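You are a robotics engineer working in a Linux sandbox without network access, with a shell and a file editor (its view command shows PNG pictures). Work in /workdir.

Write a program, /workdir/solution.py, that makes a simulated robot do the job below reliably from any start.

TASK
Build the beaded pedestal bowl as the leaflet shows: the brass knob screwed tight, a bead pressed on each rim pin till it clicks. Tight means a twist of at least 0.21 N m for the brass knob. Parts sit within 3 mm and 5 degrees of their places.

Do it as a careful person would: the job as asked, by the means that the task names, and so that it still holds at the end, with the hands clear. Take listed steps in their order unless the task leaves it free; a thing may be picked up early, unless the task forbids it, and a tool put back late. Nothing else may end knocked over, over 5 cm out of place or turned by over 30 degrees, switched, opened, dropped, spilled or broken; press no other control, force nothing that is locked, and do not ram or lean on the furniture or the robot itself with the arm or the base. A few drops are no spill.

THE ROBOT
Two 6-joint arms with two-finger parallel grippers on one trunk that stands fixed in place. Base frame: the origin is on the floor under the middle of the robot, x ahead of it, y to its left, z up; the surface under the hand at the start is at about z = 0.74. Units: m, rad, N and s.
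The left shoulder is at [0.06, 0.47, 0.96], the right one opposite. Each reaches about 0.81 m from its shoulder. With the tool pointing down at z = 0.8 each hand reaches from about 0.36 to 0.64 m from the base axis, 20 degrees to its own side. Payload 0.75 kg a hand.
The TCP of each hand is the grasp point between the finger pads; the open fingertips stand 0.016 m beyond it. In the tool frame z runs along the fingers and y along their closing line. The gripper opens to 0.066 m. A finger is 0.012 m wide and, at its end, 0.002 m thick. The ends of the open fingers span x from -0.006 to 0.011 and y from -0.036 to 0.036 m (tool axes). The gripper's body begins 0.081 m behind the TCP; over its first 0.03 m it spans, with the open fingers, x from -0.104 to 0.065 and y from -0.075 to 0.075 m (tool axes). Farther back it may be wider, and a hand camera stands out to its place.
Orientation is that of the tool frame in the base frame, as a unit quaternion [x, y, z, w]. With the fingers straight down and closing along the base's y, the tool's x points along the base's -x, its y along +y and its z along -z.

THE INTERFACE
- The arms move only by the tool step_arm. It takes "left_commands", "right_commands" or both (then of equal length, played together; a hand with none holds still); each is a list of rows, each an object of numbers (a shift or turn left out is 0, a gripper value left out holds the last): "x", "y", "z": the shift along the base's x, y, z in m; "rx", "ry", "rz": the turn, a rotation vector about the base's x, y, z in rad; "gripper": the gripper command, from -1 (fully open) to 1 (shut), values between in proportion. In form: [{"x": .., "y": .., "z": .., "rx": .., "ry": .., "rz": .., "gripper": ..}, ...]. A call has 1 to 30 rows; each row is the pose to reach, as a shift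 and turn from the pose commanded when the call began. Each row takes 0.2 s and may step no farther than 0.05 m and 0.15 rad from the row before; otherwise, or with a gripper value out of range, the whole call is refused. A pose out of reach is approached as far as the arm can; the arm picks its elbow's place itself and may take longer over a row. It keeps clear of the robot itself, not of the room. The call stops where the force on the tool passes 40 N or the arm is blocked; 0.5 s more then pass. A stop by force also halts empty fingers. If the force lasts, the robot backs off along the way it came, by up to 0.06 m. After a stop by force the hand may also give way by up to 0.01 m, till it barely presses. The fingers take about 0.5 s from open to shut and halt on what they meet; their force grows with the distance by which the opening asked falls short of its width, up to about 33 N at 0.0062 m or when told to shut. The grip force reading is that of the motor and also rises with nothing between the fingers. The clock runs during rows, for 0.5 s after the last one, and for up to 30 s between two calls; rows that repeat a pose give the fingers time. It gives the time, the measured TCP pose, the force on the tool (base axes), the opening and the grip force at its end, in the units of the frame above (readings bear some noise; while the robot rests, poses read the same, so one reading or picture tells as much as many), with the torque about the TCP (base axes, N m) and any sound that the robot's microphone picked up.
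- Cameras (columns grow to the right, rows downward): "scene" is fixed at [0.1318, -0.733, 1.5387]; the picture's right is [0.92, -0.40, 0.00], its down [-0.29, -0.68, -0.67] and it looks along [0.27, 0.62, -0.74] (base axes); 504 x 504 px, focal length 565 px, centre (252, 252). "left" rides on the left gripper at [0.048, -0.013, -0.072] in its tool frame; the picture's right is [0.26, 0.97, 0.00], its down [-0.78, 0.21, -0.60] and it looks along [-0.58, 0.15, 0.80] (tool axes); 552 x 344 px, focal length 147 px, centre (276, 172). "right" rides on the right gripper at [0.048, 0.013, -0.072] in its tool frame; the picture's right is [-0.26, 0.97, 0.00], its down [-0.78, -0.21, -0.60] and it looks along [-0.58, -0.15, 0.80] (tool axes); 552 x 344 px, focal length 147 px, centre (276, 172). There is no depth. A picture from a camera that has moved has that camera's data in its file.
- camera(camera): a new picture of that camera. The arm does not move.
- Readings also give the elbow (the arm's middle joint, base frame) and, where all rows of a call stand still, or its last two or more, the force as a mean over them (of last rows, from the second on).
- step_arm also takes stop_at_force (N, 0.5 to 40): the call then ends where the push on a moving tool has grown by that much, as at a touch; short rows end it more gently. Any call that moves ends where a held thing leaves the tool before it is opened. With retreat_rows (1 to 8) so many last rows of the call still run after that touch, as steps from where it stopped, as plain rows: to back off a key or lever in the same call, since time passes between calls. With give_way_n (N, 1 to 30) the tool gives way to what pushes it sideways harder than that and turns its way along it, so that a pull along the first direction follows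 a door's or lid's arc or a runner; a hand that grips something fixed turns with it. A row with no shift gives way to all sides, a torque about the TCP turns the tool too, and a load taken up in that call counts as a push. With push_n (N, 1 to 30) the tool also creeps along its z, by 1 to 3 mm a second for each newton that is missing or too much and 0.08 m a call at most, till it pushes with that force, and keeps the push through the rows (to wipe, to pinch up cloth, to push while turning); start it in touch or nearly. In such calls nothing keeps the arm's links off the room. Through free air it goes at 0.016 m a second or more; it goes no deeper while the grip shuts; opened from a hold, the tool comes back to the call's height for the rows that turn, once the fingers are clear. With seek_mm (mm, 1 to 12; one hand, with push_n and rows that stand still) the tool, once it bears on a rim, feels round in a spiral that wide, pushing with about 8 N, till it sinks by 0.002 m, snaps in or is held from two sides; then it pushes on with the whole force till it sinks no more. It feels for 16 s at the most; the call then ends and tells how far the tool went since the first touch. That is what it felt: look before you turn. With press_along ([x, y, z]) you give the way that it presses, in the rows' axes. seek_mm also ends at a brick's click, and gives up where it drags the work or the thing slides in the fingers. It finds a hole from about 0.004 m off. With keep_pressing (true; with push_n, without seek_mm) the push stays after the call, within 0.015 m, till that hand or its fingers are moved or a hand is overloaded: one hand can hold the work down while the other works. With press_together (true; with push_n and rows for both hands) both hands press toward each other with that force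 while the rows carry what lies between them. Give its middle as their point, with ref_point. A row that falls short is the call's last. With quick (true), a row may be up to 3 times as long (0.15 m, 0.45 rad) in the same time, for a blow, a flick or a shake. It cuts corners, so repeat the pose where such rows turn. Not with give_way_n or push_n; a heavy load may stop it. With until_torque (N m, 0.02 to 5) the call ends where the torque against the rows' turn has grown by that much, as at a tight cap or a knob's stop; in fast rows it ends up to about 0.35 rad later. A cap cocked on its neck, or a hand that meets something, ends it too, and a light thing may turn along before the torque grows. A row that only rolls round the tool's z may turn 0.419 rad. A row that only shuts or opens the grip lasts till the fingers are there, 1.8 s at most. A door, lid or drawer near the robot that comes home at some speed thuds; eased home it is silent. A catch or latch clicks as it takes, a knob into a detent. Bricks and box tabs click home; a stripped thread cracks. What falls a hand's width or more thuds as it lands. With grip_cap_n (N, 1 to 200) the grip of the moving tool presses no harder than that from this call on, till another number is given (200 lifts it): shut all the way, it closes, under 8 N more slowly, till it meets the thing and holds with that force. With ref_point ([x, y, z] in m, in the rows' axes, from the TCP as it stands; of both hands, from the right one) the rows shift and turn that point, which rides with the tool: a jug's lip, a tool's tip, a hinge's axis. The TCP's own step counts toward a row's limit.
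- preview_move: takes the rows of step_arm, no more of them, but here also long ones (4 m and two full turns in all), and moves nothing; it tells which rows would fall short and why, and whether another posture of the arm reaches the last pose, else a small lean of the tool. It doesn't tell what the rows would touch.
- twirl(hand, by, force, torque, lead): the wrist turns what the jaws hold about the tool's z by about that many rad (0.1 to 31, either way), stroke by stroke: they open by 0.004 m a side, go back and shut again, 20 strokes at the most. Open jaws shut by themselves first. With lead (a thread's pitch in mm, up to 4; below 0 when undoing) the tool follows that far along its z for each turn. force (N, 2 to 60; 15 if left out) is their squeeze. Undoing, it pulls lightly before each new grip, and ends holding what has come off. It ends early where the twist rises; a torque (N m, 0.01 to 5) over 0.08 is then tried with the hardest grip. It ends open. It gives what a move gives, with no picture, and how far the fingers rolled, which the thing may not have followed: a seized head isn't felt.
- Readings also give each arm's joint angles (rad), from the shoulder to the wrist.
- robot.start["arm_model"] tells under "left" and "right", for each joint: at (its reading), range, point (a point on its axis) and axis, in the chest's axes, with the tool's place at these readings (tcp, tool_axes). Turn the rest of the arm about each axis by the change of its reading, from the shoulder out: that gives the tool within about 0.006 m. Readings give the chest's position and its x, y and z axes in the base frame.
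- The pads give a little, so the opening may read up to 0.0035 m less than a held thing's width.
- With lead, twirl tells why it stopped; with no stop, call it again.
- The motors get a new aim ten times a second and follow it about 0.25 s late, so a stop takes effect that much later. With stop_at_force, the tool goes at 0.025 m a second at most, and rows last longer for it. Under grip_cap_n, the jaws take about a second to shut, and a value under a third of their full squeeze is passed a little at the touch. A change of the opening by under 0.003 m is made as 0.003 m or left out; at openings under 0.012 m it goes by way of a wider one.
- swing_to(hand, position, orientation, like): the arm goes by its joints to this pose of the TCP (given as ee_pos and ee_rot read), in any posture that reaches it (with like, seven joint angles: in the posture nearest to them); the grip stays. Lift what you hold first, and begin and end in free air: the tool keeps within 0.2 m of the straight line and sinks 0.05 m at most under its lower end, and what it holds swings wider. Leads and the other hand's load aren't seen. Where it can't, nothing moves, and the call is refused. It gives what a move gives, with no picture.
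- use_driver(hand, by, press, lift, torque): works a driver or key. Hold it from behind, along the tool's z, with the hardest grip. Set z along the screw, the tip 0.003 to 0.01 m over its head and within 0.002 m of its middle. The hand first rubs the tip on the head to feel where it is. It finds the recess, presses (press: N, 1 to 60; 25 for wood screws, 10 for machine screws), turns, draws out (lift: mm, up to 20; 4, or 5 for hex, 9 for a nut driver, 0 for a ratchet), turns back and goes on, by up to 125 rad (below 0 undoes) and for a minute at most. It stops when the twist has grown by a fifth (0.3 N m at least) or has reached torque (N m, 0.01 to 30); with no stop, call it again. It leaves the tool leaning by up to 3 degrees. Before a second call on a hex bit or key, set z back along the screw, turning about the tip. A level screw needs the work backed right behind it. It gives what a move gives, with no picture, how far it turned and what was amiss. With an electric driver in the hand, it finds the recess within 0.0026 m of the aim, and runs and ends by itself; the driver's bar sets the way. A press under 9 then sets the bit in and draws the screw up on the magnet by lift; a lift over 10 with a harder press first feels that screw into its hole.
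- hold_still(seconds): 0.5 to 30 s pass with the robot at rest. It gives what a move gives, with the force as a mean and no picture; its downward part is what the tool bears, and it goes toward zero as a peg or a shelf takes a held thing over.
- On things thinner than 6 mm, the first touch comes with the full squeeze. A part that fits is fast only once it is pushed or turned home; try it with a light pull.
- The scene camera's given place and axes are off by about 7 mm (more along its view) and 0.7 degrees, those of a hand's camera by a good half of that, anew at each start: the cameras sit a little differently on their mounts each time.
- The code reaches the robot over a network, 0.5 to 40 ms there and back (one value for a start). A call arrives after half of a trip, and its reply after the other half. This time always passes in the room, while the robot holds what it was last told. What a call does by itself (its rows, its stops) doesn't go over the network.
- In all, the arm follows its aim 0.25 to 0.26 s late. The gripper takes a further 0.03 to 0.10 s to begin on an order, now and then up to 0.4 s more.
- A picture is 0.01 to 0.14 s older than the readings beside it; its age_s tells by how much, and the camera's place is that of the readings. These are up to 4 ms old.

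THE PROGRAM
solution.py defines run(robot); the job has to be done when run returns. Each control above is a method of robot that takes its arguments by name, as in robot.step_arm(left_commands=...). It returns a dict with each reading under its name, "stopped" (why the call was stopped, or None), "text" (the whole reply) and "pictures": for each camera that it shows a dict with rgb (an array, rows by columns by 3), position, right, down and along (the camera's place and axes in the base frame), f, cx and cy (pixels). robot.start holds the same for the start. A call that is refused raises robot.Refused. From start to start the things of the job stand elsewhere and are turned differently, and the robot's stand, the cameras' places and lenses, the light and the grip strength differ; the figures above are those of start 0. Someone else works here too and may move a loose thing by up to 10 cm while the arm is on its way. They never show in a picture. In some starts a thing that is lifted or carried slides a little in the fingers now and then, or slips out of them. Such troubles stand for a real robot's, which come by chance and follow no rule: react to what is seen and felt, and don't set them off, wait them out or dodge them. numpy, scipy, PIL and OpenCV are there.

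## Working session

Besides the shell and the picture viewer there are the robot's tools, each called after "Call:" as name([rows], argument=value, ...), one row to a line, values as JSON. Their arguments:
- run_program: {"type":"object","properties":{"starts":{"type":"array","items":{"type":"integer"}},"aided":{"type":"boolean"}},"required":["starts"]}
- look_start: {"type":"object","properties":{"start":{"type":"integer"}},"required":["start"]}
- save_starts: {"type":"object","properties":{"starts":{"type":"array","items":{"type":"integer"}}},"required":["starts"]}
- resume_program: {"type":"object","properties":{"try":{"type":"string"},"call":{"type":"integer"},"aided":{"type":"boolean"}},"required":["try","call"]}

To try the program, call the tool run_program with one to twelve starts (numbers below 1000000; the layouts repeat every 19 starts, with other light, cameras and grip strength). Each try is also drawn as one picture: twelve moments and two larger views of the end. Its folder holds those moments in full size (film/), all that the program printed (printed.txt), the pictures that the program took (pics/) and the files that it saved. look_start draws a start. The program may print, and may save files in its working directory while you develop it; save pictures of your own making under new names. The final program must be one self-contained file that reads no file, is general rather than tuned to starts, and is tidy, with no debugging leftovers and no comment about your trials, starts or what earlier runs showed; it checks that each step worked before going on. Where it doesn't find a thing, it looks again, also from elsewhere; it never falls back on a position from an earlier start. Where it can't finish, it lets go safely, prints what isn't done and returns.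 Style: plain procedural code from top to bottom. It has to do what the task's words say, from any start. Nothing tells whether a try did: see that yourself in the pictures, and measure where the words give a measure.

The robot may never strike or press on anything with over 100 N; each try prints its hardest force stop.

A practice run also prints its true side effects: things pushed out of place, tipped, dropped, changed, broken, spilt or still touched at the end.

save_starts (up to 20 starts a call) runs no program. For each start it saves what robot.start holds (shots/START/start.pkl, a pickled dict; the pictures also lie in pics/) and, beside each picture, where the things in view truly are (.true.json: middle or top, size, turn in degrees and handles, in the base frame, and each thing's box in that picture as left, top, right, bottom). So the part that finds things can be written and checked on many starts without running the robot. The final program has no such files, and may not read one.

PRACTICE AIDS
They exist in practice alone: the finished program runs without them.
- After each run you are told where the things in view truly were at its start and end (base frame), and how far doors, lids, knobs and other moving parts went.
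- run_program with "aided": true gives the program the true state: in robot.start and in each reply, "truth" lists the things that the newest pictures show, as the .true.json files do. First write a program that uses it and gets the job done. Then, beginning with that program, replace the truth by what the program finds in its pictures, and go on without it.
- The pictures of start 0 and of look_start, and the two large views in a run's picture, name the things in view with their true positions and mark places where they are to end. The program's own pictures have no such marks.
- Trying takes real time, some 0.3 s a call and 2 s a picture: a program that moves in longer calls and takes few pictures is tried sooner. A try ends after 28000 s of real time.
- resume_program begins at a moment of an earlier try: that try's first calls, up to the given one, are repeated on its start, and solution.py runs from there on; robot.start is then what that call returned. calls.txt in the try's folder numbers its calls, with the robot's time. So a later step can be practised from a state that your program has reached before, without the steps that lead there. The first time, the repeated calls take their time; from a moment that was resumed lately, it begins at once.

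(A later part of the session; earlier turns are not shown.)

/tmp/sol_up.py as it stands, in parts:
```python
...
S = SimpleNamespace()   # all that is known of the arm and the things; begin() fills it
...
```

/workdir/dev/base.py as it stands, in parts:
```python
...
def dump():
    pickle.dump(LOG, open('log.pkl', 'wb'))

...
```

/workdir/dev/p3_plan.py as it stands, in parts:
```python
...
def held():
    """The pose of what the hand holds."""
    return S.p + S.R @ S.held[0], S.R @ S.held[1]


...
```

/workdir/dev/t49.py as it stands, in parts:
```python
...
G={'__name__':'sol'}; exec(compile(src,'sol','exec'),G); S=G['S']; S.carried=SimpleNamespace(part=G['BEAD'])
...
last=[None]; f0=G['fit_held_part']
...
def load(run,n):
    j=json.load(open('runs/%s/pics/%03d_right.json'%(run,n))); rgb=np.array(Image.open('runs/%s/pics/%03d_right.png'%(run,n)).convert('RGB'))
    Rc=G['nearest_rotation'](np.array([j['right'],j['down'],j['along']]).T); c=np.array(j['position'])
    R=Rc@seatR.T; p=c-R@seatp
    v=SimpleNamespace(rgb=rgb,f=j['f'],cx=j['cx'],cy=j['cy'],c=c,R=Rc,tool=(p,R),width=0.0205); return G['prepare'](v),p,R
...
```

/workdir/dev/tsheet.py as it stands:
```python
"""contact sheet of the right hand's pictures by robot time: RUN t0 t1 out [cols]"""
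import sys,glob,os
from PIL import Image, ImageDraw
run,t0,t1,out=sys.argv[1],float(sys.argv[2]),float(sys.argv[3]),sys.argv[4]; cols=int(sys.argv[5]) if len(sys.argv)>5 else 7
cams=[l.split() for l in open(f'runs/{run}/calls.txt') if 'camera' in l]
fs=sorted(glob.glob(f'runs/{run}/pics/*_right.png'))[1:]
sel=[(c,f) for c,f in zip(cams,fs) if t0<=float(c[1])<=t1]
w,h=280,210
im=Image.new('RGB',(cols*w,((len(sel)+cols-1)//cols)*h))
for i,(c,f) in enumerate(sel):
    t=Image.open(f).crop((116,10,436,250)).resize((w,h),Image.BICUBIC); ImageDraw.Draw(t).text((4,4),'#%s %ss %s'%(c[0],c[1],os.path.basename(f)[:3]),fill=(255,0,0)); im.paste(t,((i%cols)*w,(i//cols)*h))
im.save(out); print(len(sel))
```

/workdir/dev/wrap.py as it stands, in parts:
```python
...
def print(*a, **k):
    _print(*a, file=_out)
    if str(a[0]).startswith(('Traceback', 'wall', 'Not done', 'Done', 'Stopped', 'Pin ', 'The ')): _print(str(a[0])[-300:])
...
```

```bash
cd /workdir && sed -n 500,758p solution.py; sed -n 800,935p solution.py
```

```text
    return views


# ---------------------------------------------------------------- seeing the parts

def revolve(profile, n=96):
    a = np.arange(n) * 2 * np.pi / n
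    return np.concatenate([np.c_[r * np.cos(a), r * np.sin(a), np.full(n, z)] for r, z in profile])


def ball_profile(r, half_axis, half_height):
    z = half_axis * np.sin(np.linspace(-1, 1, 21) * np.arcsin(half_height / half_axis))
    return np.c_[r * np.sqrt(1 - (z / half_axis) ** 2), z + half_height]


def shape(name, profile, blobs, solids, rings=(), tilts=(0,), **more):
    """A turned part; its frame is in the middle of its underside.

    profile: (radius, height) of its hull; blobs: ellipsoids (radius, half height, height) like its outline;
    solids: tubes (inner and outer radius, from, to) that contain it; tilts: the ways that it may lie, in degrees;
    rings: further edges (radius, height, facing up or down, darker inside).
    hold: the height where it is gripped; pad: where that lies in the tool's frame; width: the jaws' reading;
    pitches: leans of the tool for a grip; hole: the height of its hole's mouth; seat: its height in the bowl.
    """
    profile = np.array(profile, float)
    bulk = revolve([(r, z) for _, r, low, high in solids for z in (low, high)], 24)
    return SimpleNamespace(name=name, skin=revolve(profile), blobs=blobs, solids=solids, bulk=bulk, rings=rings, tilts=tilts,
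                           radius=profile[:, 0].max(), height=profile[:, 1].max(), **more)


RACK = shape('rack', [(0.008, 0.01)], [], [(0.0, 0.009, 0.0, 0.01)], hold=0.0)
PLINTH = shape('plinth', [(0.06, 0.001), (0.06, 0.0175)], [(0.06, 0.001, 0.0175), (0.06, 0.001, 0.001)],
               [(0.0, 0.06, 0.0, 0.018), (0.0, 0.004, 0.018, 0.111)], hold=0.009, seat=0.0)
FOOT = shape('foot', [(0.049, 0.0), (0.049, 0.002), (0.022, 0.052)], [(0.049, 0.001, 0.001), (0.022, 0.001, 0.052)],
             [(0.0, 0.049, 0.0, 0.008), (0.0, 0.042, 0.0, 0.017), (0.0, 0.033, 0.0, 0.028), (0.0, 0.026, 0.0, 0.052)],
             [(0.0037, 0.052, 1, False)],
             hold=0.045, pad=(0.002, 0.0, 0.011), width=0.045, pitches=(0, 15, -15, 30, -30), hole=0.049, seat=0.018)
COLLAR = shape('collar', ball_profile(0.02, 0.0135, 0.013), [(0.02, 0.0135, 0.013)], [(0.0, 0.02, 0.0, 0.026)],
               [(0.0037, 0.0255, 1, True)],
               hold=0.013, pad=(0.002, 0.0, 0.008), width=0.0378, pitches=(0, 15, -15, 30, -30), hole=0.0, seat=0.07)
DISH = shape('dish', [(0.0851, 0.0518), (0.0848, 0.0564)], [(0.085, 0.002, 0.054), (0.0735, 0.001, 0.056)],
             [(0.0, 0.052, 0.0, 0.005), (0.036, 0.052, 0.005, 0.015), (0.048, 0.068, 0.015, 0.035), (0.062, 0.078, 0.035, 0.05),
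              (0.069, 0.086, 0.05, 0.072)],
             [(0.0735, 0.0558, 1, False), (0.0035, 0.0042, 1, False)], hold=0.055, width=0.0066, hole=0.0, seat=0.0955)
KNOB = shape('knob', [(0.014, 0.0), (0.014, 0.015), (0.012, 0.0175), (0.007, 0.0195), (0.001, 0.02)], [(0.0145, 0.0145, 0.009)],
             [(0.0, 0.014, 0.0, 0.02)], [(0.0033, 0.0, -1, True)], (0, 90, 180),
             hold=0.011, pad=(0.002, 0.0, 0.01), width=0.0268, pitches=(0,), hole=0.0, seat=0.1)
BEAD = shape('bead', ball_profile(0.011, 0.011, 0.01), [(0.011, 0.011, 0.01)], [(0.0, 0.011, 0.0, 0.02)],
             [(0.0027, 0.019, 1, True), (0.0027, 0.001, -1, True)], (0, 30, 60, 90),
             hold=0.01, pad=(0.003, 0.0, 0.0097), width=0.0205, pitches=(-18, 18, -30, 30))
TABLE, ROD_TOP, DISH_FLOOR = -0.006, 0.111, 0.005
PIN_RING, PIN_FOOT, PIN_TOP, PIN_RADIUS, BEAD_SEAT = 0.079, 0.056, 0.071, 0.0022, 0.057
PIN_ANGLES = np.arange(12) * np.pi / 6
FINGER = np.array([(x, y, z) for z, x0, x1, y1 in ((0.017, -0.003, 0.009, 0.003), (-0.03, -0.012, 0.021, 0.026),
                                                    (-0.05, -0.016, 0.028, 0.042), (-0.066, -0.03, 0.03, 0.042),
                                                    (-0.08, -0.06, 0.025, 0.042))
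                   for x in (x0, x1) for y in (0.0, y1)])


def project(view, points):
    q = (points - view.c) @ view.R
    return view.f * q[..., :2] / np.maximum(q[..., 2:], 1e-4) + [view.cx, view.cy]


def sample(image, uv):
    uv = np.clip(uv - 0.5, -50, 5000).astype(np.float32)
    return cv2.remap(image, uv[..., 0], uv[..., 1], cv2.INTER_LINEAR)


def blot(mask, view, points, margin):
    hull = cv2.convexHull(np.clip(project(view, points), -3000, 3000).astype(np.float32)).round().astype(np.int32)
    cv2.fillConvexPoly(mask, hull, 0)
    cv2.polylines(mask, [hull], True, 0, 2 * margin + 1)


def prepare(view):
    """Add the picture as numbers, and where it is clear of the fingers."""
    view.image = view.rgb.astype(np.float32)
    view.clear = np.zeros(view.rgb.shape[:2], np.float32)
    view.clear[2:-2, 2:-2] = 1
    for side in (-1, 1):
        blot(view.clear, view, view.tool[0] + ((FINGER + [0, view.width / 2, 0]) * [1, side, 1]) @ view.tool[1].T, 1)
    return view


def outline(view, part, p, R):
    """Points on the part's silhouette and rings, their outward normals in the picture, and their kind."""
    skin = p + part.skin @ R.T
    uv = project(view, skin)
    a = np.arange(0, 2 * np.pi, np.pi / (108 if part is DISH else 36))
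    normal = np.c_[np.cos(a), np.sin(a)]
    index = (uv @ normal.T).argmax(0)
    keep = np.unique(index, return_index=True)[1]
    points, normals, kinds = [skin[index[keep]]], [normal[keep]], [np.zeros(len(keep), int)]
    for r, z, facing, dark in part.rings:
        sight = view.c - p - z * R[:, 2]
        if facing * sight @ R[:, 2] < 0.35 * length(sight):
            continue
        ring = p + revolve([(r, z)], 60 if r > 0.01 else 16) @ R.T
        uv = project(view, ring)
        along = np.roll(uv, 1, 0) - np.roll(uv, -1, 0)
        n = np.c_[along[:, 1], -along[:, 0]] / np.maximum(np.hypot(*along.T), 1e-6)[:, None]
        points.append(ring)
        normals.append(n * np.sign(((uv - uv.mean(0)) * n).sum()))
        kinds.append(np.full(len(ring), 2 if dark else 1))
    return np.concatenate(points), np.concatenate(normals), np.concatenate(kinds)


def peak(score):
    """Place (in samples, between them) and height of each row's maximum."""
    k = np.clip(score.argmax(1), 1, score.shape[1] - 2)
    a, b, c = (score[np.arange(len(k)), k + i] for i in (-1, 0, 1))
    return k + np.clip(0.5 * (a - c) / np.minimum(a - 2 * b + c, -1e-6), -1, 1), np.where((b >= a) & (b >= c), b, 0)


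def edge_offsets(view, uv, normal, kind, reach):
    """How far along its normal the picture's edge lies from each point, and how plain it is (0 to 1)."""
    t = np.arange(-reach - 1, reach + 1.01, 0.5)
    line = uv[:, None] + t[None, :, None] * normal[:, None]
    side = np.c_[-normal[:, 1], normal[:, 0]][:, None] * 0.6
    colour = (sample(view.image, line - side) + sample(view.image, line + side)) / 2
    rise = colour[:, 4:] - colour[:, :-4]
    bright = rise.mean(2)
    strength = abs(bright) + 1.5 * np.linalg.norm(rise - bright[..., None], axis=2)
    strength = np.where(kind[:, None] == 2, np.maximum(bright, 0), strength)
    place, height = peak(strength * (1 - 0.3 * (t[2:-2] / reach) ** 2))
    offset = t[2] + 0.5 * place
    seen = sample(view.clear, uv[:, None] + (offset[:, None] + [-1.5, 1.5])[..., None] * normal[:, None]).min(1) > 0.99
    return offset, np.clip((height - 5) / 20, 0, 1), seen


def pin_points(p, R, z):
    return p + np.c_[PIN_RING * np.cos(PIN_ANGLES), PIN_RING * np.sin(PIN_ANGLES), np.full(12, z)] @ R.T


def yellowness(view, uv):
    colour = sample(view.image, uv)
    return (colour[..., 0] + colour[..., 1] - 2 * colour[..., 2]) / (colour.sum(2) + 60)


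def pin_ends(view, fit):
    """How well the pins near the camera begin and end where a fit of the dish has them."""
    points = np.array([pin_points(fit.p, fit.R, z) for z in (PIN_FOOT - 0.004, PIN_FOOT, PIN_FOOT + 0.002,
                                                             PIN_TOP - 0.002, PIN_TOP, PIN_TOP + 0.004)])
    brass = np.clip((yellowness(view, project(view, points)) - 0.08) / 0.12, 0, 1)
    return np.array([-1, 1, 1, 1, 1, -1]) @ brass @ (np.linalg.norm(points[4] - view.c, axis=1) < 0.1)


def pin_offsets(view, p, R, reach):
    """As edge_offsets, for the pins, which show as yellow stripes on the dark dish."""
    base, top = pin_points(p, R, PIN_FOOT), pin_points(p, R, PIN_TOP)
    out = []
    for k in range(12):
        a, b = project(view, np.array([base[k], top[k]]))
        if (base[k] - view.c) @ view.R[:, 2] < 0.02:
            continue
        middle = (base[k] + top[k]) / 2
        n = np.array([b[1] - a[1], a[0] - b[0]]) / max(length(b - a), 1e-6)
        across = np.cross(R[:, 2], middle - view.c)
        half = abs((project(view, middle + PIN_RADIUS * across / max(length(across), 1e-9)) - project(view, middle)) @ n)
        t = np.arange(-reach, reach + 0.01, 0.5)
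        for share in (0.15, 0.5, 0.85):
            point = base[k] + share * (top[k] - base[k])
            line = project(view, point) + (
                t[None] + (half * np.array([-0.6, 0, 0.6, -1, 1]) + [0, 0, 0, -2, 2])[:, None])[..., None] * n
            yellow = yellowness(view, line)
            place, height = peak((yellow[:3].mean(0) - yellow[3:].max(0))[None])
            seen = sample(view.clear, line).min() > 0.99
            out.append((point, n, t[0] + 0.5 * place[0], np.clip((height[0] - 0.04) / 0.12, 0, 1), seen, 3))
    return [[np.array(column) for column in zip(*out)]] if out else []


def without(view, parts):
    """The view with these (part, p, R) blotted out."""
    view = SimpleNamespace(**{**vars(view), 'clear': view.clear.copy()})
    for part, p, R in parts:
        blot(view.clear, view, p + part.bulk @ R.T, 2)
    return view


def features(view, part, p, R, reach, beads=()):
    """A part's edge points with normal, offset, plainness, whether in sight, and kind (3: pins and the beads on them)."""
    seats = pin_points(p, R, BEAD_SEAT)[list(beads)]
    bare = without(view, [(BEAD, seat, R) for seat in seats]) if beads else view
    points, normal, kind = outline(view, part, p, R)
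    found = [[points, normal, *edge_offsets(bare, project(view, points), normal, kind, reach), kind]]
    if part is DISH:
        found += pin_offsets(bare, p, R, reach)
    for seat in seats:
        columns = [column[::3] for column in features(view, BEAD, seat, R, reach)]
        found.append(columns[:5] + [np.full(len(columns[0]), 3)])
    return [np.concatenate(column) for column in zip(*found)]


def fit_part(views, part, p0, R0, spread, axes=np.eye(3), reaches=(6, 4, 3, 2, 2), beads=()):
    """Fit a part's pose to pictures. spread: how far off its place (3, along the axes) and turn (3) may be.

    Gives the pose, by how many pixels the part looks too large (swell), which share of its outline, rings and pins
    the pictures bear out, and how many points that makes.
    """
    p, R, swell = p0.copy(), R0.copy(), 0.0
    prior = np.diag(1 / np.r_[spread, 0.4] ** 2)
    prior[:3, :3] = axes @ prior[:3, :3] @ axes.T
    for reach in reaches:
        rows, misses, weights, kinds = [], [], [], []
        for view in views:
            found = features(view, part, p, R, reach, beads)
            seen = found[4] & ((found[0] - view.c) @ view.R[:, 2] > 0.02)
            points, normal, offset, quality, _, kind = (column[seen] for column in found)
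            q = (points - view.c) @ view.R
            pull = np.c_[normal, -(normal * q[:, :2]).sum(1) / q[:, 2]] * (view.f / q[:, 2:]) @ view.R.T
            rows.append(np.c_[pull, np.cross(points - p, pull), kind == 0])
            misses.append(offset - swell * (kind == 0))
            weights.append(quality)
            kinds.append(kind)
        J, miss, quality, kind = (np.concatenate(column) for column in (rows, misses, weights, kinds))
        step = np.zeros(7)
        for soft in (reach, reach / 2, max(reach / 4, 0.7), max(reach / 4, 0.7)):
            w = quality / (1 + ((miss - J @ step) / soft) ** 2) ** 2 / 0.7 ** 2
            H = (J * w[:, None]).T @ J + prior
            step = np.linalg.solve(H, J.T @ (w * miss) - prior @ np.r_[gap(p, R, p0, R0), swell])
        p, R, swell = p + step[:3], turn(step[3:6]) @ R, swell + step[6]
    agree = (abs(miss - J @ step) < 0.9) & (quality > 0.25)
    share = [agree[kind == k].mean() if (kind == k).sum() >= 6 else np.nan for k in range(4)]
    return SimpleNamespace(p=p, R=R, swell=swell, outline=share[0], ring=np.fmax(share[1], share[2]), pins=share[3],
                           count=int(agree.sum()))


def edge_field(view):
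    """The picture's edges as vectors of twice their direction, of length up to 1; the grid's lines are left out."""
    if not hasattr(view, 'edges'):
        plain = np.log(cv2.morphologyEx(view.rgb, cv2.MORPH_OPEN, np.ones((3, 3), np.uint8)).astype(np.float32) + 25)
        bright = plain.mean(2, keepdims=True)
        soft = cv2.GaussianBlur(np.concatenate([bright, 2.5 * (plain - bright)], 2), (0, 0), 1.4)
        gx, gy = cv2.Sobel(soft, -1, 1, 0) / 8, cv2.Sobel(soft, -1, 0, 1) / 8
        scale = view.clear / ((gx * gx + gy * gy).sum(2) + 0.02 ** 2)
        view.edges = np.dstack([(gx * gx - gy * gy).sum(2) * scale, 2 * (gx * gy).sum(2) * scale, view.clear])
    return view.edges


def blob_votes(view, centres, radius, half):
    """For ellipsoids at these places: how well edges follow their outlines, and what share of them is in sight."""
    size = np.float32([radius, radius, half])
    eye = (view.c - centres).astype(np.float32) / size
    far = np.linalg.norm(eye, axis=1, keepdims=True).clip(1.01)
    side = np.cross(UP.astype(np.float32), eye + np.float32(1e-5))
    side /= np.linalg.norm(side, axis=1, keepdims=True)
    rim = np.sqrt(1 - 1 / far ** 2)
    frame = np.stack([side * rim, np.cross(eye / far, side) * rim, eye / far ** 2 - eye], 1) * size @ view.R.astype(np.float32)
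    a = np.arange(24) * np.pi / 12
    x, y, z = (frame[..., i] @ np.float32([np.cos(a), np.sin(a), np.ones(24)]) for i in range(3))
    u, v = (np.float32(view.f) * w / np.maximum(z, 1e-3) for w in (x, y))
    du, dv = np.roll(u, 1, 1) - np.roll(u, -1, 1), np.roll(v, 1, 1) - np.roll(v, -1, 1)
    edge = sample(edge_field(view), np.stack([u + np.float32(view.cx), v + np.float32(view.cy)], -1))
    span = du * du + dv * dv + 1e-6
    seen = edge[..., 2] * (z > 0.03) * np.clip(np.sqrt(span) / 4, 0, 1)
    return ((edge[..., 0] * (dv * dv - du * du) - 2 * edge[..., 1] * du * dv) / span * seen).mean(1), seen.mean(1)


LIFT = 0.025                                    # a thing is lifted straight up so far
TURNING_PITCHES = np.radians(np.arange(-45, 46, 6))


def thing(part, p, R=np.eye(3), strayed=False):
    S.things.append(SimpleNamespace(part=part, p=p, R=R, strayed=strayed, placed=False))
    return S.things[-1]


def centre(item):
    """The point of its axis where a thing is gripped."""
    return item.p + item.part.hold * item.R[:, 2]


def tilt(up):
    """How far a part is from upright, by its axis' upward share."""
    return np.arccos(np.clip(up, -1, 1))


def room_at(points, but=()):
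    """How far each point is from the nearest thing."""
    tubes = [(*(centre(t) + (low - t.part.hold) * UP), high - low, inner or -1.0, outer)
             for t in S.things if not any(t is b for b in but) for inner, outer, low, high in t.part.solids]
    if not tubes:
        return np.ones(len(points))
    x, y, z, height, inner, outer = np.array(tubes).T
    px, py, pz = points.T[..., None]
    off = np.hypot(px - x, py - y)
    return np.maximum(np.maximum(off - outer, inner - off), np.maximum(pz - z - height, z - pz)).min(1)


def clearance(poses, width, but=()):
    """The least distance of the hand from the things on the table, and of its body from the fence, over some poses."""
    hand = np.concatenate([HAND] + [(JAW + [0, width / 2, 0]) * [1, side, 1] for side in (-1, 1)])
    body = np.concatenate([p + HAND @ R.T for p, R in poses])
    return min((body - FENCE[0]).min(), (FENCE[1] - body).min(), *(room_at(p + hand @ R.T, but).min() for p, R in poses))


def strain(p, R):
    """How awkward a pose is for the arm: 0 at ease, 1 and more out of reach."""
    toward = heading(p - WRIST * R[:, 2])
    q = joints_for(true_tool, p, R, np.array([toward, 0.3, 1.5, 0.0, 1.2, wrap(toward - lean_and_yaw(R)[1])]))
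    if length(gap(p, R, *true_tool(q)[:2])) > 0.001:
        return 2.0
    tcp, axes, _ = nominal_tool(q)
    wrist, (ahead, _, high) = tcp - WRIST * axes[:, 2], (tcp + HAND @ axes.T).T
    near_trunk = max((0.28 - tcp[0]) / 0.06, (0.29 - length(wrist[:2])) / 0.04, (0.16 - ahead[high < 0.99].min(initial=1.0)) / 0.01)
    return max(0.0, near_trunk, (-0.15 - q[1]) / 0.15, (q[1] - 0.9) / 0.27, (1.0 - q[2]) / 0.65, (q[2] - 2.3) / 0.3,
               np.interp(abs(q[3]), (0.5, 1.2, 2.0), (0.0, 0.875, 1.0)), (0.7 - q[4]) / 0.45, (q[4] - 1.8) / 0.3,
               (abs(wrap(q[5])) - 2.6) / 0.35)


def backed(p, R, z):
    """The pose drawn back along the fingers, by 0.15 m at most, and on straight up to a height."""
    back = np.clip((p[2] - z) / R[2, 2], 0.0, 0.15)
    return at_height(p - back * R[:, 2], max(z, p[2])), R


def way_in(p, R):
    """Poses on the way between a pose and the height of travel."""
    return [backed(p, R, z) for z in np.arange(p[2], max(p[2], 0.2) + 0.01, 0.02)]


def cheapest(choices, width, but=(), least_room=0.002):
    """Of (cost, p, R), the pose that is best by its cost, the arm's ease and the room round the hand; or None."""
    best, least = None, np.inf
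    for cost, p, R in sorted(choices, key=lambda choice: choice[0]):
        if cost > least:
            break
        effort = strain(p, R)
        if effort < 1 and cost + effort < least and all(strain(*pose) < 1.5 for pose in way_in(p, R)[::-3]):
            room = clearance(way_in(p, R) + way_in(p + LIFT * UP, R), width, but)
            cost += effort + 60 * max(0.015 - room, 0.0) + 1500 * max(0.002 - room, 0.0)
            if room > least_room and cost < least:
                best, least = (p, R), cost
    return best


def safe_height():
    """Where the TCP passes over everything, with what it holds."""
    top = max([ROD_TOP] + [t.p[2] + t.part.solids[-1][3] for t in S.things if t is not S.carried])
    return top + 0.02 + (max(S.p[2] - held()[0][2], 0.025) if S.carried else 0.016)


def travel(p, R, opening=None):
    """Draw back, cross above everything and come in along the fingers. The jaws change only once the hand is clear."""
    z = safe_height()
    for _ in range(2):
        if S.p[2] < z - 0.01:
            move(*[backed(S.p, S.R, height) for height in np.linspace(S.p[2], z, 1 + int((z - S.p[2]) / 0.055 + 1))[1:]])
    if not S.exact:
        swing(S.p + 0.01 * UP, S.R)
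    down = [backed(p, R, height) for height in np.linspace(z, p[2], int(max(z - p[2], 0.0) / 0.055) + 2)]
    move(*down, gripper=None if opening is None else jaws(opening))


def held():
    """The pose of what the hand holds."""
    return S.p + S.R @ S.held[0], S.R @ S.held[1]


def tool_for(p, R, height=0.0):
    """The tool's pose, near the attitude R, that sets the held part upright with that height of its axis at p."""
    R = turn(least_turn(R @ S.held[1][:, 2], UP)) @ R
    return p - height * UP - R @ S.held[0], R


def opening_for(part):
    return 0.03 if part is DISH else min(part.width + 0.016, OPENING)


def grip_pose(item, R):
    """The TCP's place for a grip with this attitude."""
    if item.part is DISH:
        inward = R[:, 2] - item.R[:, 2] * (R[:, 2] @ item.R[:, 2])
        return centre(item) - 0.0785 * inward / length(inward) + 0.012 * R[:, 2]
    return centre(item) - R @ item.part.pad


def working_grips(item):
    """Attitudes, with their costs, from which the part can go straight on. The dish is taken by its wall, between two pins."""
    part, toward = item.part, heading(item.p)
    if tilt(item.R[2, 2]) > 0.4:
        return []
    if part is DISH:
        choices = [(abs(wrap(side - toward)) + 0.2 * (hand < 0) + 8 * (lean - 0.576),
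                    attitude(side - hand * np.pi / 2, 0.0, hand * lean))
                   for side in PIN_ANGLES + np.pi / 12 + yaw_of(item.R) for hand in (1, -1) for lean in (0.576, 0.72, 0.86)]
    else:
        liked = {'bead': -2.4, 'knob': 2.4}.get(part.name, 0.0)
        choices = [(0.2 * abs(off - liked) + 0.6 * rank, attitude(toward + off, np.radians(pitch)))
                   for rank, pitch in enumerate(part.pitches) for off in np.radians(np.arange(-165, 166, 15))]
    if part in (FOOT, COLLAR, DISH):
        choices = [(cost, R) for cost, R in choices
                   if strain(grip_pose(item, R) - item.p + at_height(S.plinth.p, ROD_TOP + 0.01), R) < 0.9]
    return [(cost, turn(least_turn(UP, item.R[:, 2])) @ R) for cost, R in choices]
```

```bash
cd /workdir && cat > dev/t50.py <<'E'
"""as t49, but the first fit is loose (the camera's seat differs per start)"""
import sys; sys.path.insert(0,'dev')
from t49 import *
run=sys.argv[1]; tiles=[]
for i,a in enumerate(sys.argv[2:]):
    v,S.p,S.R=load(run,int(a.rstrip('p')))
    if i==0:
        S.held=(np.array(G['BEAD'].pad)-0.01*S.R[2],S.R.T); p,R=G['held']()
        vv=SimpleNamespace(**{**vars(v),'clear':np.ones_like(v.clear)})
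        fits=[G['fit_part']([vv],G['BEAD'],p+S.R@np.array([x,y,0]),R,[0.004]*3+[0.04,0.04,1e-4],S.R) for x in (-.004,0,.004) for y in (-.004,0,.004)]
        f=max(fits,key=lambda f:f.count-15*abs(f.swell-.08)); S.held=(S.R.T@(f.p-S.p),S.R.T@f.R)
    ok=G['see_held'](v,pushed=a.endswith('p')); f=last[0]; p,R=G['held']()
    print(a,ok,'tcp',S.p*1000,'bead',p*1000,'held',S.held[0]*1000,'tilt %.0f out %.2f ring %.2f n %d sw %.2f'%(np.degrees(G['tilt'](R[2,2])),f.outline,f.ring,f.count,f.swell))
    k=4; im=cv2.resize(v.rgb,None,fx=k,fy=k,interpolation=cv2.INTER_CUBIC); pts,_,kind=G['outline'](v,G['BEAD'],p,R)
    for uv,kk in zip(G['project'](v,pts),kind): cv2.circle(im,tuple((uv*k).round().astype(int).tolist()),1,(255,0,0) if kk else (0,255,255),-1)
    tiles.append(im[135*k:195*k,235*k:295*k])
while len(tiles)%8: tiles.append(tiles[0]*0)
Image.fromarray(np.vstack([np.hstack(tiles[i:i+8]) for i in range(0,len(tiles),8)])).save('dev/t50.png')
E
python dev/tsheet.py 052_start605 990 1045 dev/s605c.png 7; python dev/t50.py 052_start605 690 693 695 697 702p 704p 707 709 711 716p 719p 722 724 726 732p 734p 738
```

```text
13
690 True tcp [ 518.6 -203.5  946.1] bead [ 514.8 -198.5  932.3] held [-2.6 -5.7 13.8] tilt 1 out 0.90 ring 1.00 n 81 sw 0.48
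693 True tcp [ 533.9 -321.5  965.6] bead [ 530.4 -316.2  952. ] held [-2.4 -5.8 13.6] tilt 1 out 0.94 ring 0.62 n 78 sw 0.27
695 True tcp [ 515.4 -201.1  947.7] bead [ 511.5 -196.1  934.3] held [-2.4 -5.7 13.5] tilt 1 out 0.92 ring 0.81 n 79 sw 0.37
697 True tcp [ 520.4 -202.7  937.6] bead [ 516.6 -197.5  924.4] held [-2.2 -5.6 13.3] tilt 1 out 0.88 ring 0.88 n 77 sw 0.38
702p True tcp [ 519.1 -203.6  921.9] bead [ 515.2 -198.5  909. ] held [-2.  -5.6 13.2] tilt 2 out 0.88 ring 0.69 n 74 sw 0.32
704p True tcp [ 520.  -202.5  950.2] bead [ 516.2 -197.4  937.3] held [-2.  -5.6 13.1] tilt 2 out 0.92 ring 0.94 n 81 sw 0.33
707 True tcp [ 533.8 -321.3  964.6] bead [ 530.5 -315.9  951.6] held [-2.  -5.6 13.1] tilt 2 out 0.93 ring 0.75 n 79 sw 0.17
709 True tcp [ 517.2 -202.6  948.4] bead [ 513.4 -197.6  935.6] held [-2.  -5.5 13. ] tilt 1 out 0.89 ring 0.88 n 78 sw 0.34
711 True tcp [ 519.3 -201.6  937.5] bead [ 515.9 -196.5  925. ] held [-1.8 -5.5 12.7] tilt 1 out 0.92 ring 0.69 n 77 sw 0.28
716p True tcp [ 518.5 -203.3  924.2] bead [ 515.  -198.3  911.7] held [-1.8 -5.4 12.7] tilt 1 out 0.88 ring 0.69 n 74 sw 0.25
719p True tcp [ 516.7 -205.2  949.6] bead [ 513.2 -200.1  937.1] held [-1.7 -5.4 12.7] tilt 1 out 0.89 ring 0.88 n 78 sw 0.31
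722 True tcp [ 531.5 -321.4  960.4] bead [ 528.2 -316.2  947.9] held [-1.8 -5.4 12.8] tilt 1 out 0.93 ring 0.62 n 77 sw 0.12
724 True tcp [ 512.7 -203.2  949.6] bead [ 509.  -198.1  937.2] held [-1.8 -5.4 12.7] tilt 1 out 0.89 ring 0.81 n 77 sw 0.26
726 True tcp [ 517.5 -205.4  936.8] bead [ 514.  -200.4  924.5] held [-1.7 -5.3 12.6] tilt 1 out 0.92 ring 0.69 n 77 sw 0.26
732p False tcp [ 519.2 -204.4  923.5] bead [ 515.9 -199.3  913. ] held [-1.  -5.1 10.9] tilt 1 out 0.90 ring 0.25 n 69 sw 0.03
734p False tcp [ 515.9 -202.2  934.7] bead [ 512.3 -197.3  924.1] held [-1.2 -5.1 11. ] tilt 3 out 0.88 ring 0.56 n 72 sw 0.07
738 True tcp [ 526.3 -424.6  795.2] bead [ 522.4 -419.8  781.7] held [-2.3 -5.2 13.8] tilt 1 out 0.88 ring 1.00 n 79 sw 0.19
```

View /workdir/dev/t50.png

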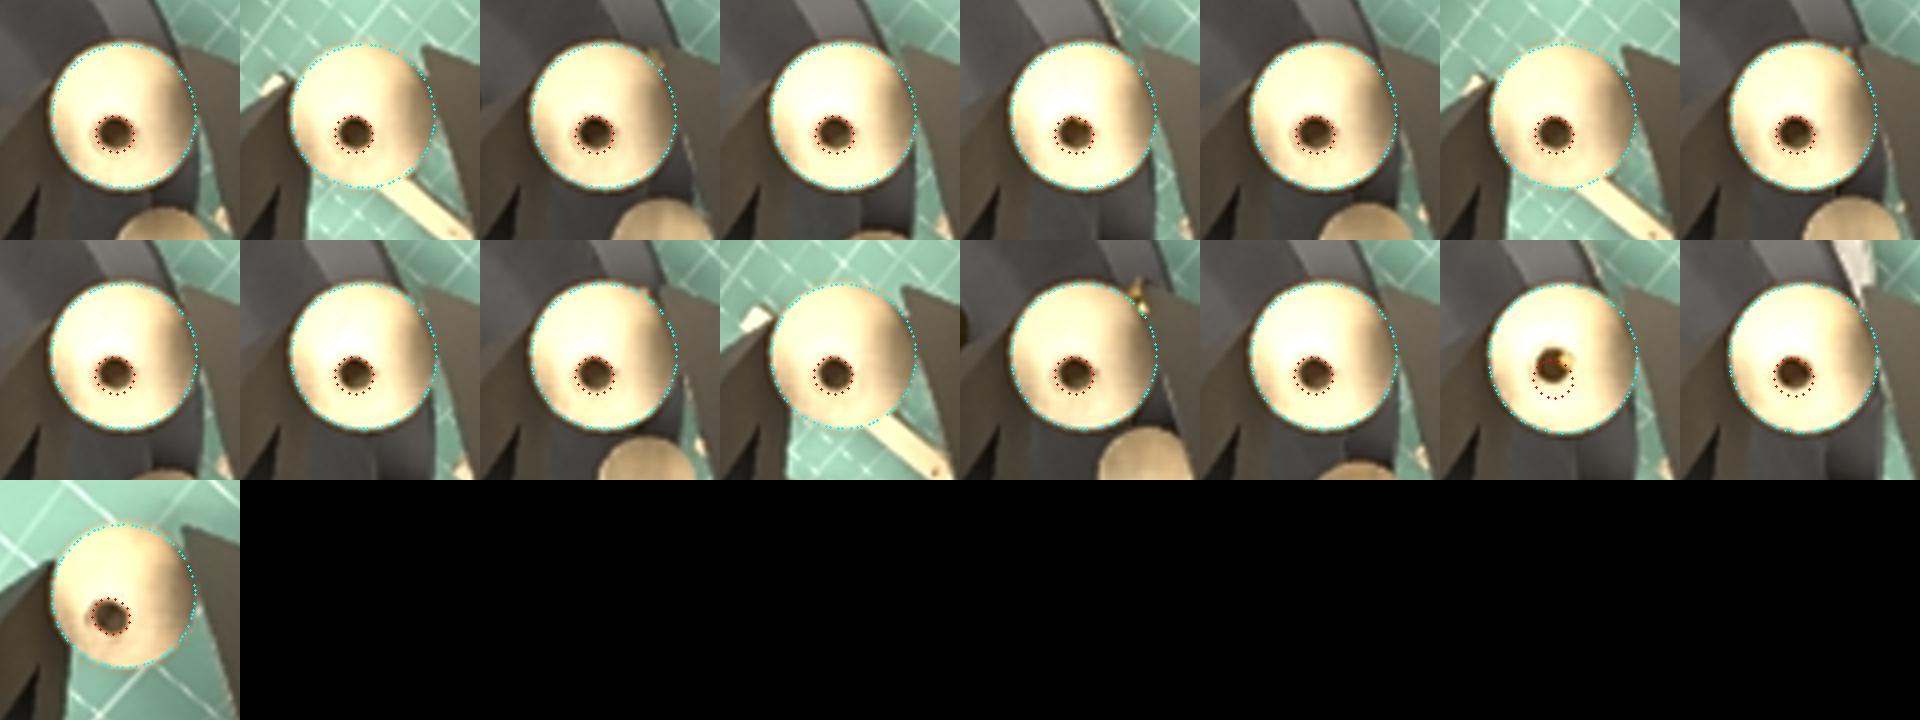

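```bash
cd /workdir; cat > dev/t51.py <<'E'
"""collect (pre, post) picture pairs round each sink of a bead on a pin"""
import sys,glob,os,json,pickle; sys.path.insert(0,'dev')
import numpy as np
seatR=np.array([[-0.26,0.97,0],[-0.78,-0.21,-0.6],[-0.58,-0.15,0.8]]).T; seatp=np.array([0.048,0.013,-0.072])
out=[]
for d in sorted(sum((glob.glob('runs/%s_start*'%r) for r in sys.argv[1:]),[])):
    cams=[l.split() for l in open(d+'/calls.txt') if 'camera' in l]
    fs=sorted(glob.glob(d+'/pics/*_right.json'))[1:]
    rows=[]
    for c,f in zip(cams,fs):
        j=json.load(open(f)); Rc=np.array([j['right'],j['down'],j['along']]).T; R=Rc@seatR.T
        rows.append((int(c[0]),float(c[1]),int(os.path.basename(f).split('_')[0]),np.array(j['position'])-R@seatp))
    n=0; last=None; reps=[]
    for i in range(2,len(rows)):
        a,b,c=rows[i-2:i+1]
        if b[1]>330 and 0.006<a[3][2]-b[3][2]<0.022 and 0.003<b[3][2]-c[3][2]<0.03 and 0.9<c[3][2]<0.95 and np.linalg.norm((b[3]-c[3])[:2])<0.012 and b[0]-a[0]==2 and c[0]-b[0]>=2:
            again=last is not None and np.linalg.norm((c[3]-last)[:2])<0.018
            last=c[3]; n+=1
            if again: out[-1]['retried']=True; reps.append(out[-1]['post'])
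            out.append(dict(run=os.path.basename(d),first=a[2],pre=b[2],post=c[2],next=rows[i+1][2] if i+1<len(rows) else None,t=c[1],dz=b[3][2]-c[3][2],retried=False))
    print(os.path.basename(d),'sinks',n,'retried after pics',reps)
pickle.dump(out,open('dev/sinks.pkl','wb'))
E
python dev/t51.py 046 048 051 052; nproc
```

```text
046_start400 sinks 19 retried after pics [333, 344, 428, 464, 475, 484, 522, 528, 609, 647, 679, 731, 766]
046_start402 sinks 17 retried after pics [323, 331, 417, 452, 459, 546, 618, 627, 715, 748, 912]
046_start403 sinks 17 retried after pics [301, 388, 423, 545, 577, 611, 620, 667, 700, 713, 747]
046_start405 sinks 21 retried after pics [405, 416, 498, 531, 541, 587, 621, 662, 667, 749, 774, 781, 864, 894, 900]
048_start500 sinks 19 retried after pics [345, 385, 502, 539, 573, 616, 689, 719]
048_start501 sinks 20 retried after pics [374, 415, 455, 495, 571, 612, 654, 698, 770]
048_start502 sinks 21 retried after pics [335, 376, 414, 460, 500, 541, 576, 615, 679, 718]
048_start503 sinks 19 retried after pics [373, 414, 479, 517, 555, 594, 633, 670]
048_start504 sinks 20 retried after pics [331, 372, 441, 513, 553, 586, 614, 643, 680]
048_start505 sinks 22 retried after pics [291, 328, 364, 404, 439, 473, 510, 548, 661, 695]
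048_start506 sinks 21 retried after pics [282, 318, 360, 403, 433, 463, 501, 535, 650, 681]
048_start507 sinks 20 retried after pics [340, 378, 499, 572, 649, 693, 734, 808, 841]
048_start508 sinks 23 retried after pics [339, 378, 411, 444, 481, 519, 551, 585, 620, 656, 696]
048_start509 sinks 21 retried after pics [332, 369, 443, 480, 513, 545, 579, 614, 687, 721]
048_start510 sinks 19 retried after pics [343, 382, 450, 485, 534, 570, 682, 720]
048_start511 sinks 20 retried after pics [328, 369, 437, 466, 539, 578, 621, 686, 718]
051_start400 sinks 14 retried after pics [295, 387, 420, 463, 468, 553, 592, 628]
051_start402 sinks 17 retried after pics [300, 310, 433, 466, 501, 540, 594, 627, 662, 669, 757]
051_start403 sinks 23 retried after pics [304, 310, 390, 424, 430, 556, 567, 653, 695, 700, 747, 786, 791, 799, 838, 846, 854]
051_start405 sinks 16 retried after pics [301, 338, 380, 468, 508, 561, 591, 601, 649, 689]
051_start502 sinks 11 retried after pics [355, 392, 518, 523, 744, 812]
051_start507 sinks 10 retried after pics [343, 449, 497, 505]
052_start600 sinks 20 retried after pics [316, 357, 430, 466, 540, 578, 617, 685, 721]
052_start601 sinks 20 retried after pics [304, 340, 372, 406, 443, 516, 551, 590, 661, 700]
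052_start602 sinks 17 retried after pics [341, 377, 454, 490, 527, 566, 710]
052_start603 sinks 22 retried after pics [338, 346, 393, 433, 502, 538, 574, 606, 645, 752]
052_start604 sinks 21 retried after pics [298, 331, 341, 351, 386, 451, 559, 594, 633, 703, 739]
052_start605 sinks 23 retried after pics [291, 325, 366, 509, 543, 686, 688, 697, 702, 711, 716, 726, 777]
052_start606 sinks 23 retried after pics [289, 322, 356, 391, 424, 459, 496, 534, 608, 647, 680]
052_start607 sinks 21 retried after pics [295, 329, 362, 397, 436, 505, 541, 577, 640, 679]
052_start608 sinks 19 retried after pics [304, 338, 446, 475, 518, 549, 665, 700]
052_start609 sinks 21 retried after pics [307, 342, 413, 447, 484, 519, 556, 624, 661]
052_start610 sinks 21 retried after pics [274, 343, 409, 444, 477, 510, 550, 585, 652]
052_start611 sinks 20 retried after pics [298, 336, 447, 517, 550, 586, 652, 686]
2
```

```bash
cd /workdir && python - <<'E'
s=open('dev/t51.py').read()
s=s.replace("and c[0]-b[0]>=2:","and c[0]-b[0]>=2 and not (i+1<len(rows) and rows[i+1][3][2]<c[3][2]-0.003 and np.linalg.norm((rows[i+1][3]-c[3])[:2])<0.012 and c[0]-b[0]==2):")
open('dev/t51.py','w').write(s)
E
python dev/t51.py 046 048 051 052
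```

```text
046_start400 sinks 10 retried after pics [344, 475, 528, 679]
046_start402 sinks 8 retried after pics [331, 459, 627]
046_start403 sinks 9 retried after pics [423, 620, 700]
046_start405 sinks 11 retried after pics [416, 541, 667, 781, 900]
048_start500 sinks 8 retried after pics []
048_start501 sinks 9 retried after pics []
048_start502 sinks 10 retried after pics []
048_start503 sinks 8 retried after pics []
048_start504 sinks 9 retried after pics []
048_start505 sinks 10 retried after pics []
048_start506 sinks 10 retried after pics []
048_start507 sinks 10 retried after pics [378]
048_start508 sinks 11 retried after pics []
048_start509 sinks 11 retried after pics []
048_start510 sinks 8 retried after pics []
048_start511 sinks 9 retried after pics []
051_start400 sinks 7 retried after pics [468]
051_start402 sinks 8 retried after pics [310, 669]
051_start403 sinks 11 retried after pics [310, 430, 700, 791, 846]
051_start405 sinks 7 retried after pics [601]
051_start502 sinks 5 retried after pics [523]
051_start507 sinks 5 retried after pics [497]
052_start600 sinks 10 retried after pics []
052_start601 sinks 10 retried after pics []
052_start602 sinks 8 retried after pics []
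052_start603 sinks 9 retried after pics [346]
052_start604 sinks 10 retried after pics [341]
052_start605 sinks 11 retried after pics [688, 702, 716]
052_start606 sinks 11 retried after pics []
052_start607 sinks 10 retried after pics []
052_start608 sinks 9 retried after pics []
052_start609 sinks 9 retried after pics []
052_start610 sinks 11 retried after pics []
052_start611 sinks 9 retried after pics []
```

```bash
cd /workdir && sed -i 's/0.006<a\[3\]\[2\]-b\[3\]\[2\]<0.022/0.002<a[3][2]-b[3][2]<0.03/; s/b\[1\]>330/b[1]>300/; s/0.9<c\[3\]\[2\]<0.95/0.89<c[3][2]<0.96/; s/np.linalg.norm((b\[3\]-c\[3\])\[:2\])<0.012 and/np.linalg.norm((b[3]-c[3])[:2])<0.016 and/' dev/t51.py && python dev/t51.py 046 048 051 052 | awk '{print $1,$3,$7,$8,$9,$10,$11,$12}' | tr '\n' ';'; echo
cat > dev/t52.py <<'E'
"""chain see_held over each sink; args: part index, parts, out"""
import os; os.environ['OMP_NUM_THREADS']='1'; os.environ['OPENBLAS_NUM_THREADS']='1'
import sys,pickle; sys.path.insert(0,'dev')
from t49 import *
cv2.setNumThreads(1)
sinks=pickle.load(open('dev/sinks.pkl','rb')); me,n=int(sys.argv[1]),int(sys.argv[2]); res=[]
runs=sorted({s['run'] for s in sinks})[me::n]
B=G['BEAD']
for run in runs:
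  for s in [s for s in sinks if s['run']==run]:
    v,S.p,S.R=load(run,s['first'])
    S.held=(np.array(B.pad)-0.01*S.R[2],S.R.T); p,R=G['held']()
    vv=SimpleNamespace(**{**vars(v),'clear':np.ones_like(v.clear)})
    fits=[G['fit_part']([vv],B,p+S.R@np.array([x,y,0]),R,[0.004]*3+[0.06,0.06,1e-4],S.R) for x in (-.004,0,.004) for y in (-.004,0,.004)]
    f=max(fits,key=lambda f:f.count-15*abs(f.swell-.08)); S.held=(S.R.T@(f.p-S.p),S.R.T@f.R)
    v,S.p,S.R=load(run,s['pre']); ok0=G['see_held'](v); f0=last[0]; h0=S.held
    v,S.p,S.R=load(run,s['post']); ok=G['see_held'](v,pushed=True); f=last[0]; h=S.held
    mid=lambda h:h[0]+0.01*h[1][:,2]
    r=dict(s,ok0=ok0,ring0=f0.ring,out0=f0.outline,sw0=f0.swell,ok=ok,ring=f.ring,out=f.outline,sw=f.swell,h0=h0,h=h,moved=np.linalg.norm(mid(h)-mid(h0)),spun=np.degrees(G['tilt'](h[1][:,2]@h0[1][:,2])))
    res.append(r)
pickle.dump(res,open(sys.argv[3]+'%d.pkl'%me,'wb'))
E
time (python dev/t52.py 0 2 dev/old_ & python dev/t52.py 1 2 dev/old_; wait)
python - <<'E'
import pickle,numpy as np
res=sorted(sum((pickle.load(open('/workdir/dev/old_%d.pkl'%i,'rb')) for i in (0,1)),[]),key=lambda r:(r['run'],r['post']))
print(len(res))
for run in sorted({r['run'] for r in res}):
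    rs=[r for r in res if r['run']==run]
    print(run,'sw %.2f'%np.median([r['sw0'] for r in rs]),'pre',' '.join('%2d'%(min(r['ring0'],.99)*100) if r['ring0']==r['ring0'] else '--' for r in rs),'| post',' '.join(('%2d'%(min(r['ring'],.99)*100) if r['ring']==r['ring'] else '--')+('*' if r['retried'] else '') for r in rs))
E
```

```text
046_start400 10 [344, 475, 528, 679]  ;046_start402 11 [331, 459, 627, 757, 912] ;046_start403 11 [307, 423, 428, 620, 700] ;046_start405 12 [416, 541, 667, 781, 900] ;048_start500 12 []     ;048_start501 12 []     ;048_start502 12 [451]     ;048_start503 12 []     ;048_start504 12 []     ;048_start505 12 []     ;048_start506 12 []     ;048_start507 13 [378]     ;048_start508 12 []     ;048_start509 12 []     ;048_start510 11 []     ;048_start511 12 []     ;051_start400 8 [304, 468]    ;051_start402 9 [310, 546, 669]   ;051_start403 12 [310, 430, 567, 700, 791, 846];051_start405 9 [385, 514, 601]   ;051_start502 7 [429, 523]    ;051_start507 7 [497]     ;052_start600 12 []     ;052_start601 12 []     ;052_start602 10 []     ;052_start603 13 [346]     ;052_start604 13 [341]     ;052_start605 15 [688, 702, 716]   ;052_start606 12 []     ;052_start607 11 []     ;052_start608 12 []     ;052_start609 12 []     ;052_start610 12 []     ;052_start611 12 []     ;
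386
046_start400 sw 0.01 pre 75 99 99 99 99 81 81 87 87 99 | post 99* 87 99* 99 99* 99 99 81* 81 99
046_start402 sw 0.19 pre 81 99 99 93 99 99 99 93 99 99 99 | post 93* 99 99* 99 99 87* 99 81* 87 99* 87
046_start403 sw 0.12 pre 99 99 99 99 99 99 99 99 99 87 93 | post 99* 81 99* 93* 87 99 62* 99 99* 99 99
046_start405 sw 0.25 pre 31 99 99 99 99 99 99 99 99 99 99 99 | post 31  0* 99 93* 93 99  0* 99 68* 93 87* 93
048_start500 sw 0.11 pre 99 93 99 99 99 99 99 99 93 99 99 99 | post 99 99 93 99 99 99 99 99 93 87 93 99
048_start501 sw 0.25 pre 99 99 99 99 99 99 87 99 99 99 87 99 | post 99 99 99 99 99 99 99 99 87 99 99 99
048_start502 sw 0.27 pre 99 99 99 99 99 87 99 99 99 99 99 99 | post 93 93 99 99 68* 99 93 99 99 93 99 99
048_start503 sw 0.32 pre 99 99 93 99 99 99 93 99 99 99 99 93 | post 87 99 93 99 99 99 81 87 99 93 99 81
048_start504 sw 0.07 pre 99 81 99 93 87 87 99 99 99 99 99 99 | post 87 99 99 93 87 87 99 99 99 99 99 87
048_start505 sw 0.22 pre 99 99 99 99 99 99 99 99 99 99 99 99 | post 99 99 99 99 99 99 87 99 93 99 99 99
048_start506 sw 0.16 pre 87 99 62 99 99 81 93 99 81 99 99 87 | post 99 99 75 99 99 93 99 99 99 99 99 99
048_start507 sw 0.22 pre 99 99 99 99 99 99 99 99 99 99 99 99 99 | post 87 99 99* 99 87 87 99 93 99 99 99 87 87
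048_start508 sw 0.09 pre 99 99 99 99 99 99 99 99 99 99 99 99 | post 99 75 99 99 99 93 99 99 99 99 87 99
048_start509 sw 0.08 pre 99 99 93 99 99 99 99 99 99 99 99 99 | post 99 99 93 99 99 81 99 99 99 81 68 99
048_start510 sw 0.34 pre 99 99 99 99 99 99 99 93 99 99 87 | post 93 99 99 81 99 93 99 99 99 99 68
048_start511 sw 0.21 pre 81 99 93 99 99 99 93 99 99 99 99 99 | post 81 99 99 99 87 87 99 99 99 99 99 99
051_start400 sw -0.03 pre 87 87 99 99 99 87 81 99 | post 68* 87 93 93* 99 99 87 99
051_start402 sw 0.18 pre 93 93 99 99 99 99 99 99 99 | post 81* 81 99 99 99* 99 99 81* 99
051_start403 sw 0.10 pre 99 99 99 99 99 99 99 99 99 99 99 99 | post 99* 99  0* 81* 93 99 81* 93 81* 99 99* 99
051_start405 sw 0.24 pre 99 99 99 99 99 99 99 93 99 | post 99 99 93* 99  0* 99 99* 99 99
051_start502 sw 0.23 pre 99 99 99 93 99 99 99 | post 93 99 99 75* 81* 87 99
051_start507 sw 0.12 pre 99 99 99 99 99 99 93 | post 99 99 87 87 99 75* 99
052_start600 sw 0.08 pre 99 99 99 99 99 99 99 99 99 99 99 99 | post 81 99 99 99 99 99 99 99 99 99 99 99
052_start601 sw 0.14 pre 75 99 99 99 87 99 99 99 99 99 99 87 | post 99 87 93 93 99 99 99 99 99 99 99 87
052_start602 sw 0.21 pre 99 99 93 99 87 99 99 75 99 99 | post 99 99 99 99 87 99 99 93 99 99
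052_start603 sw -0.04 pre 99 87 99 99 99 99 99 99 99 99 93 99 99 | post 99 68* 81 99 99 99 93 99 93 99 99 99 99
052_start604 sw 0.01 pre 99 99 99 93 99 99 99 87 99 87 93 99 93 | post 99 87* 99 99 99 93 99 93 75 99 99 99 99
052_start605 sw 0.46 pre 99 99 99 99 68 99 68 99 99 99 81 99 87 87 81 | post 87 99 99 99 75 99 75 99 99 99 56* 81* 81* 31 99
052_start606 sw 0.17 pre 99 99 99 99 99 99 99 99 99 99 99 99 | post 99 99 99 99 99 93 99 99 99 99 99 99
052_start607 sw 0.00 pre 99 99 99 99 99 99 99 99 93 99 99 | post 87 99 99 99 99 99 99 99 99 99 99
052_start608 sw 0.02 pre 99 99 99 99 99 99 99 99 99 99 99 99 | post 99 93 99 99 87 87 99 99 99 99 99 87
052_start609 sw 0.06 pre 99 93 99 99 99 99 93 99 99 99 99 99 | post 87 99 99 87 87 93 93 99 99 99 99 81
052_start610 sw 0.11 pre 93 99 99 99 93 99 93 99 99 99 99 99 | post 87 99 99 99 93 99 99 81 99 99 81 93
052_start611 sw 0.30 pre 99 99 99 99 99 99 93 99 99 99 99 99 | post 87 99 99 99 93 87 93 99 99 99 87 93
real	1m3.469s
user	1m47.171s
sys	0m1.560s
```

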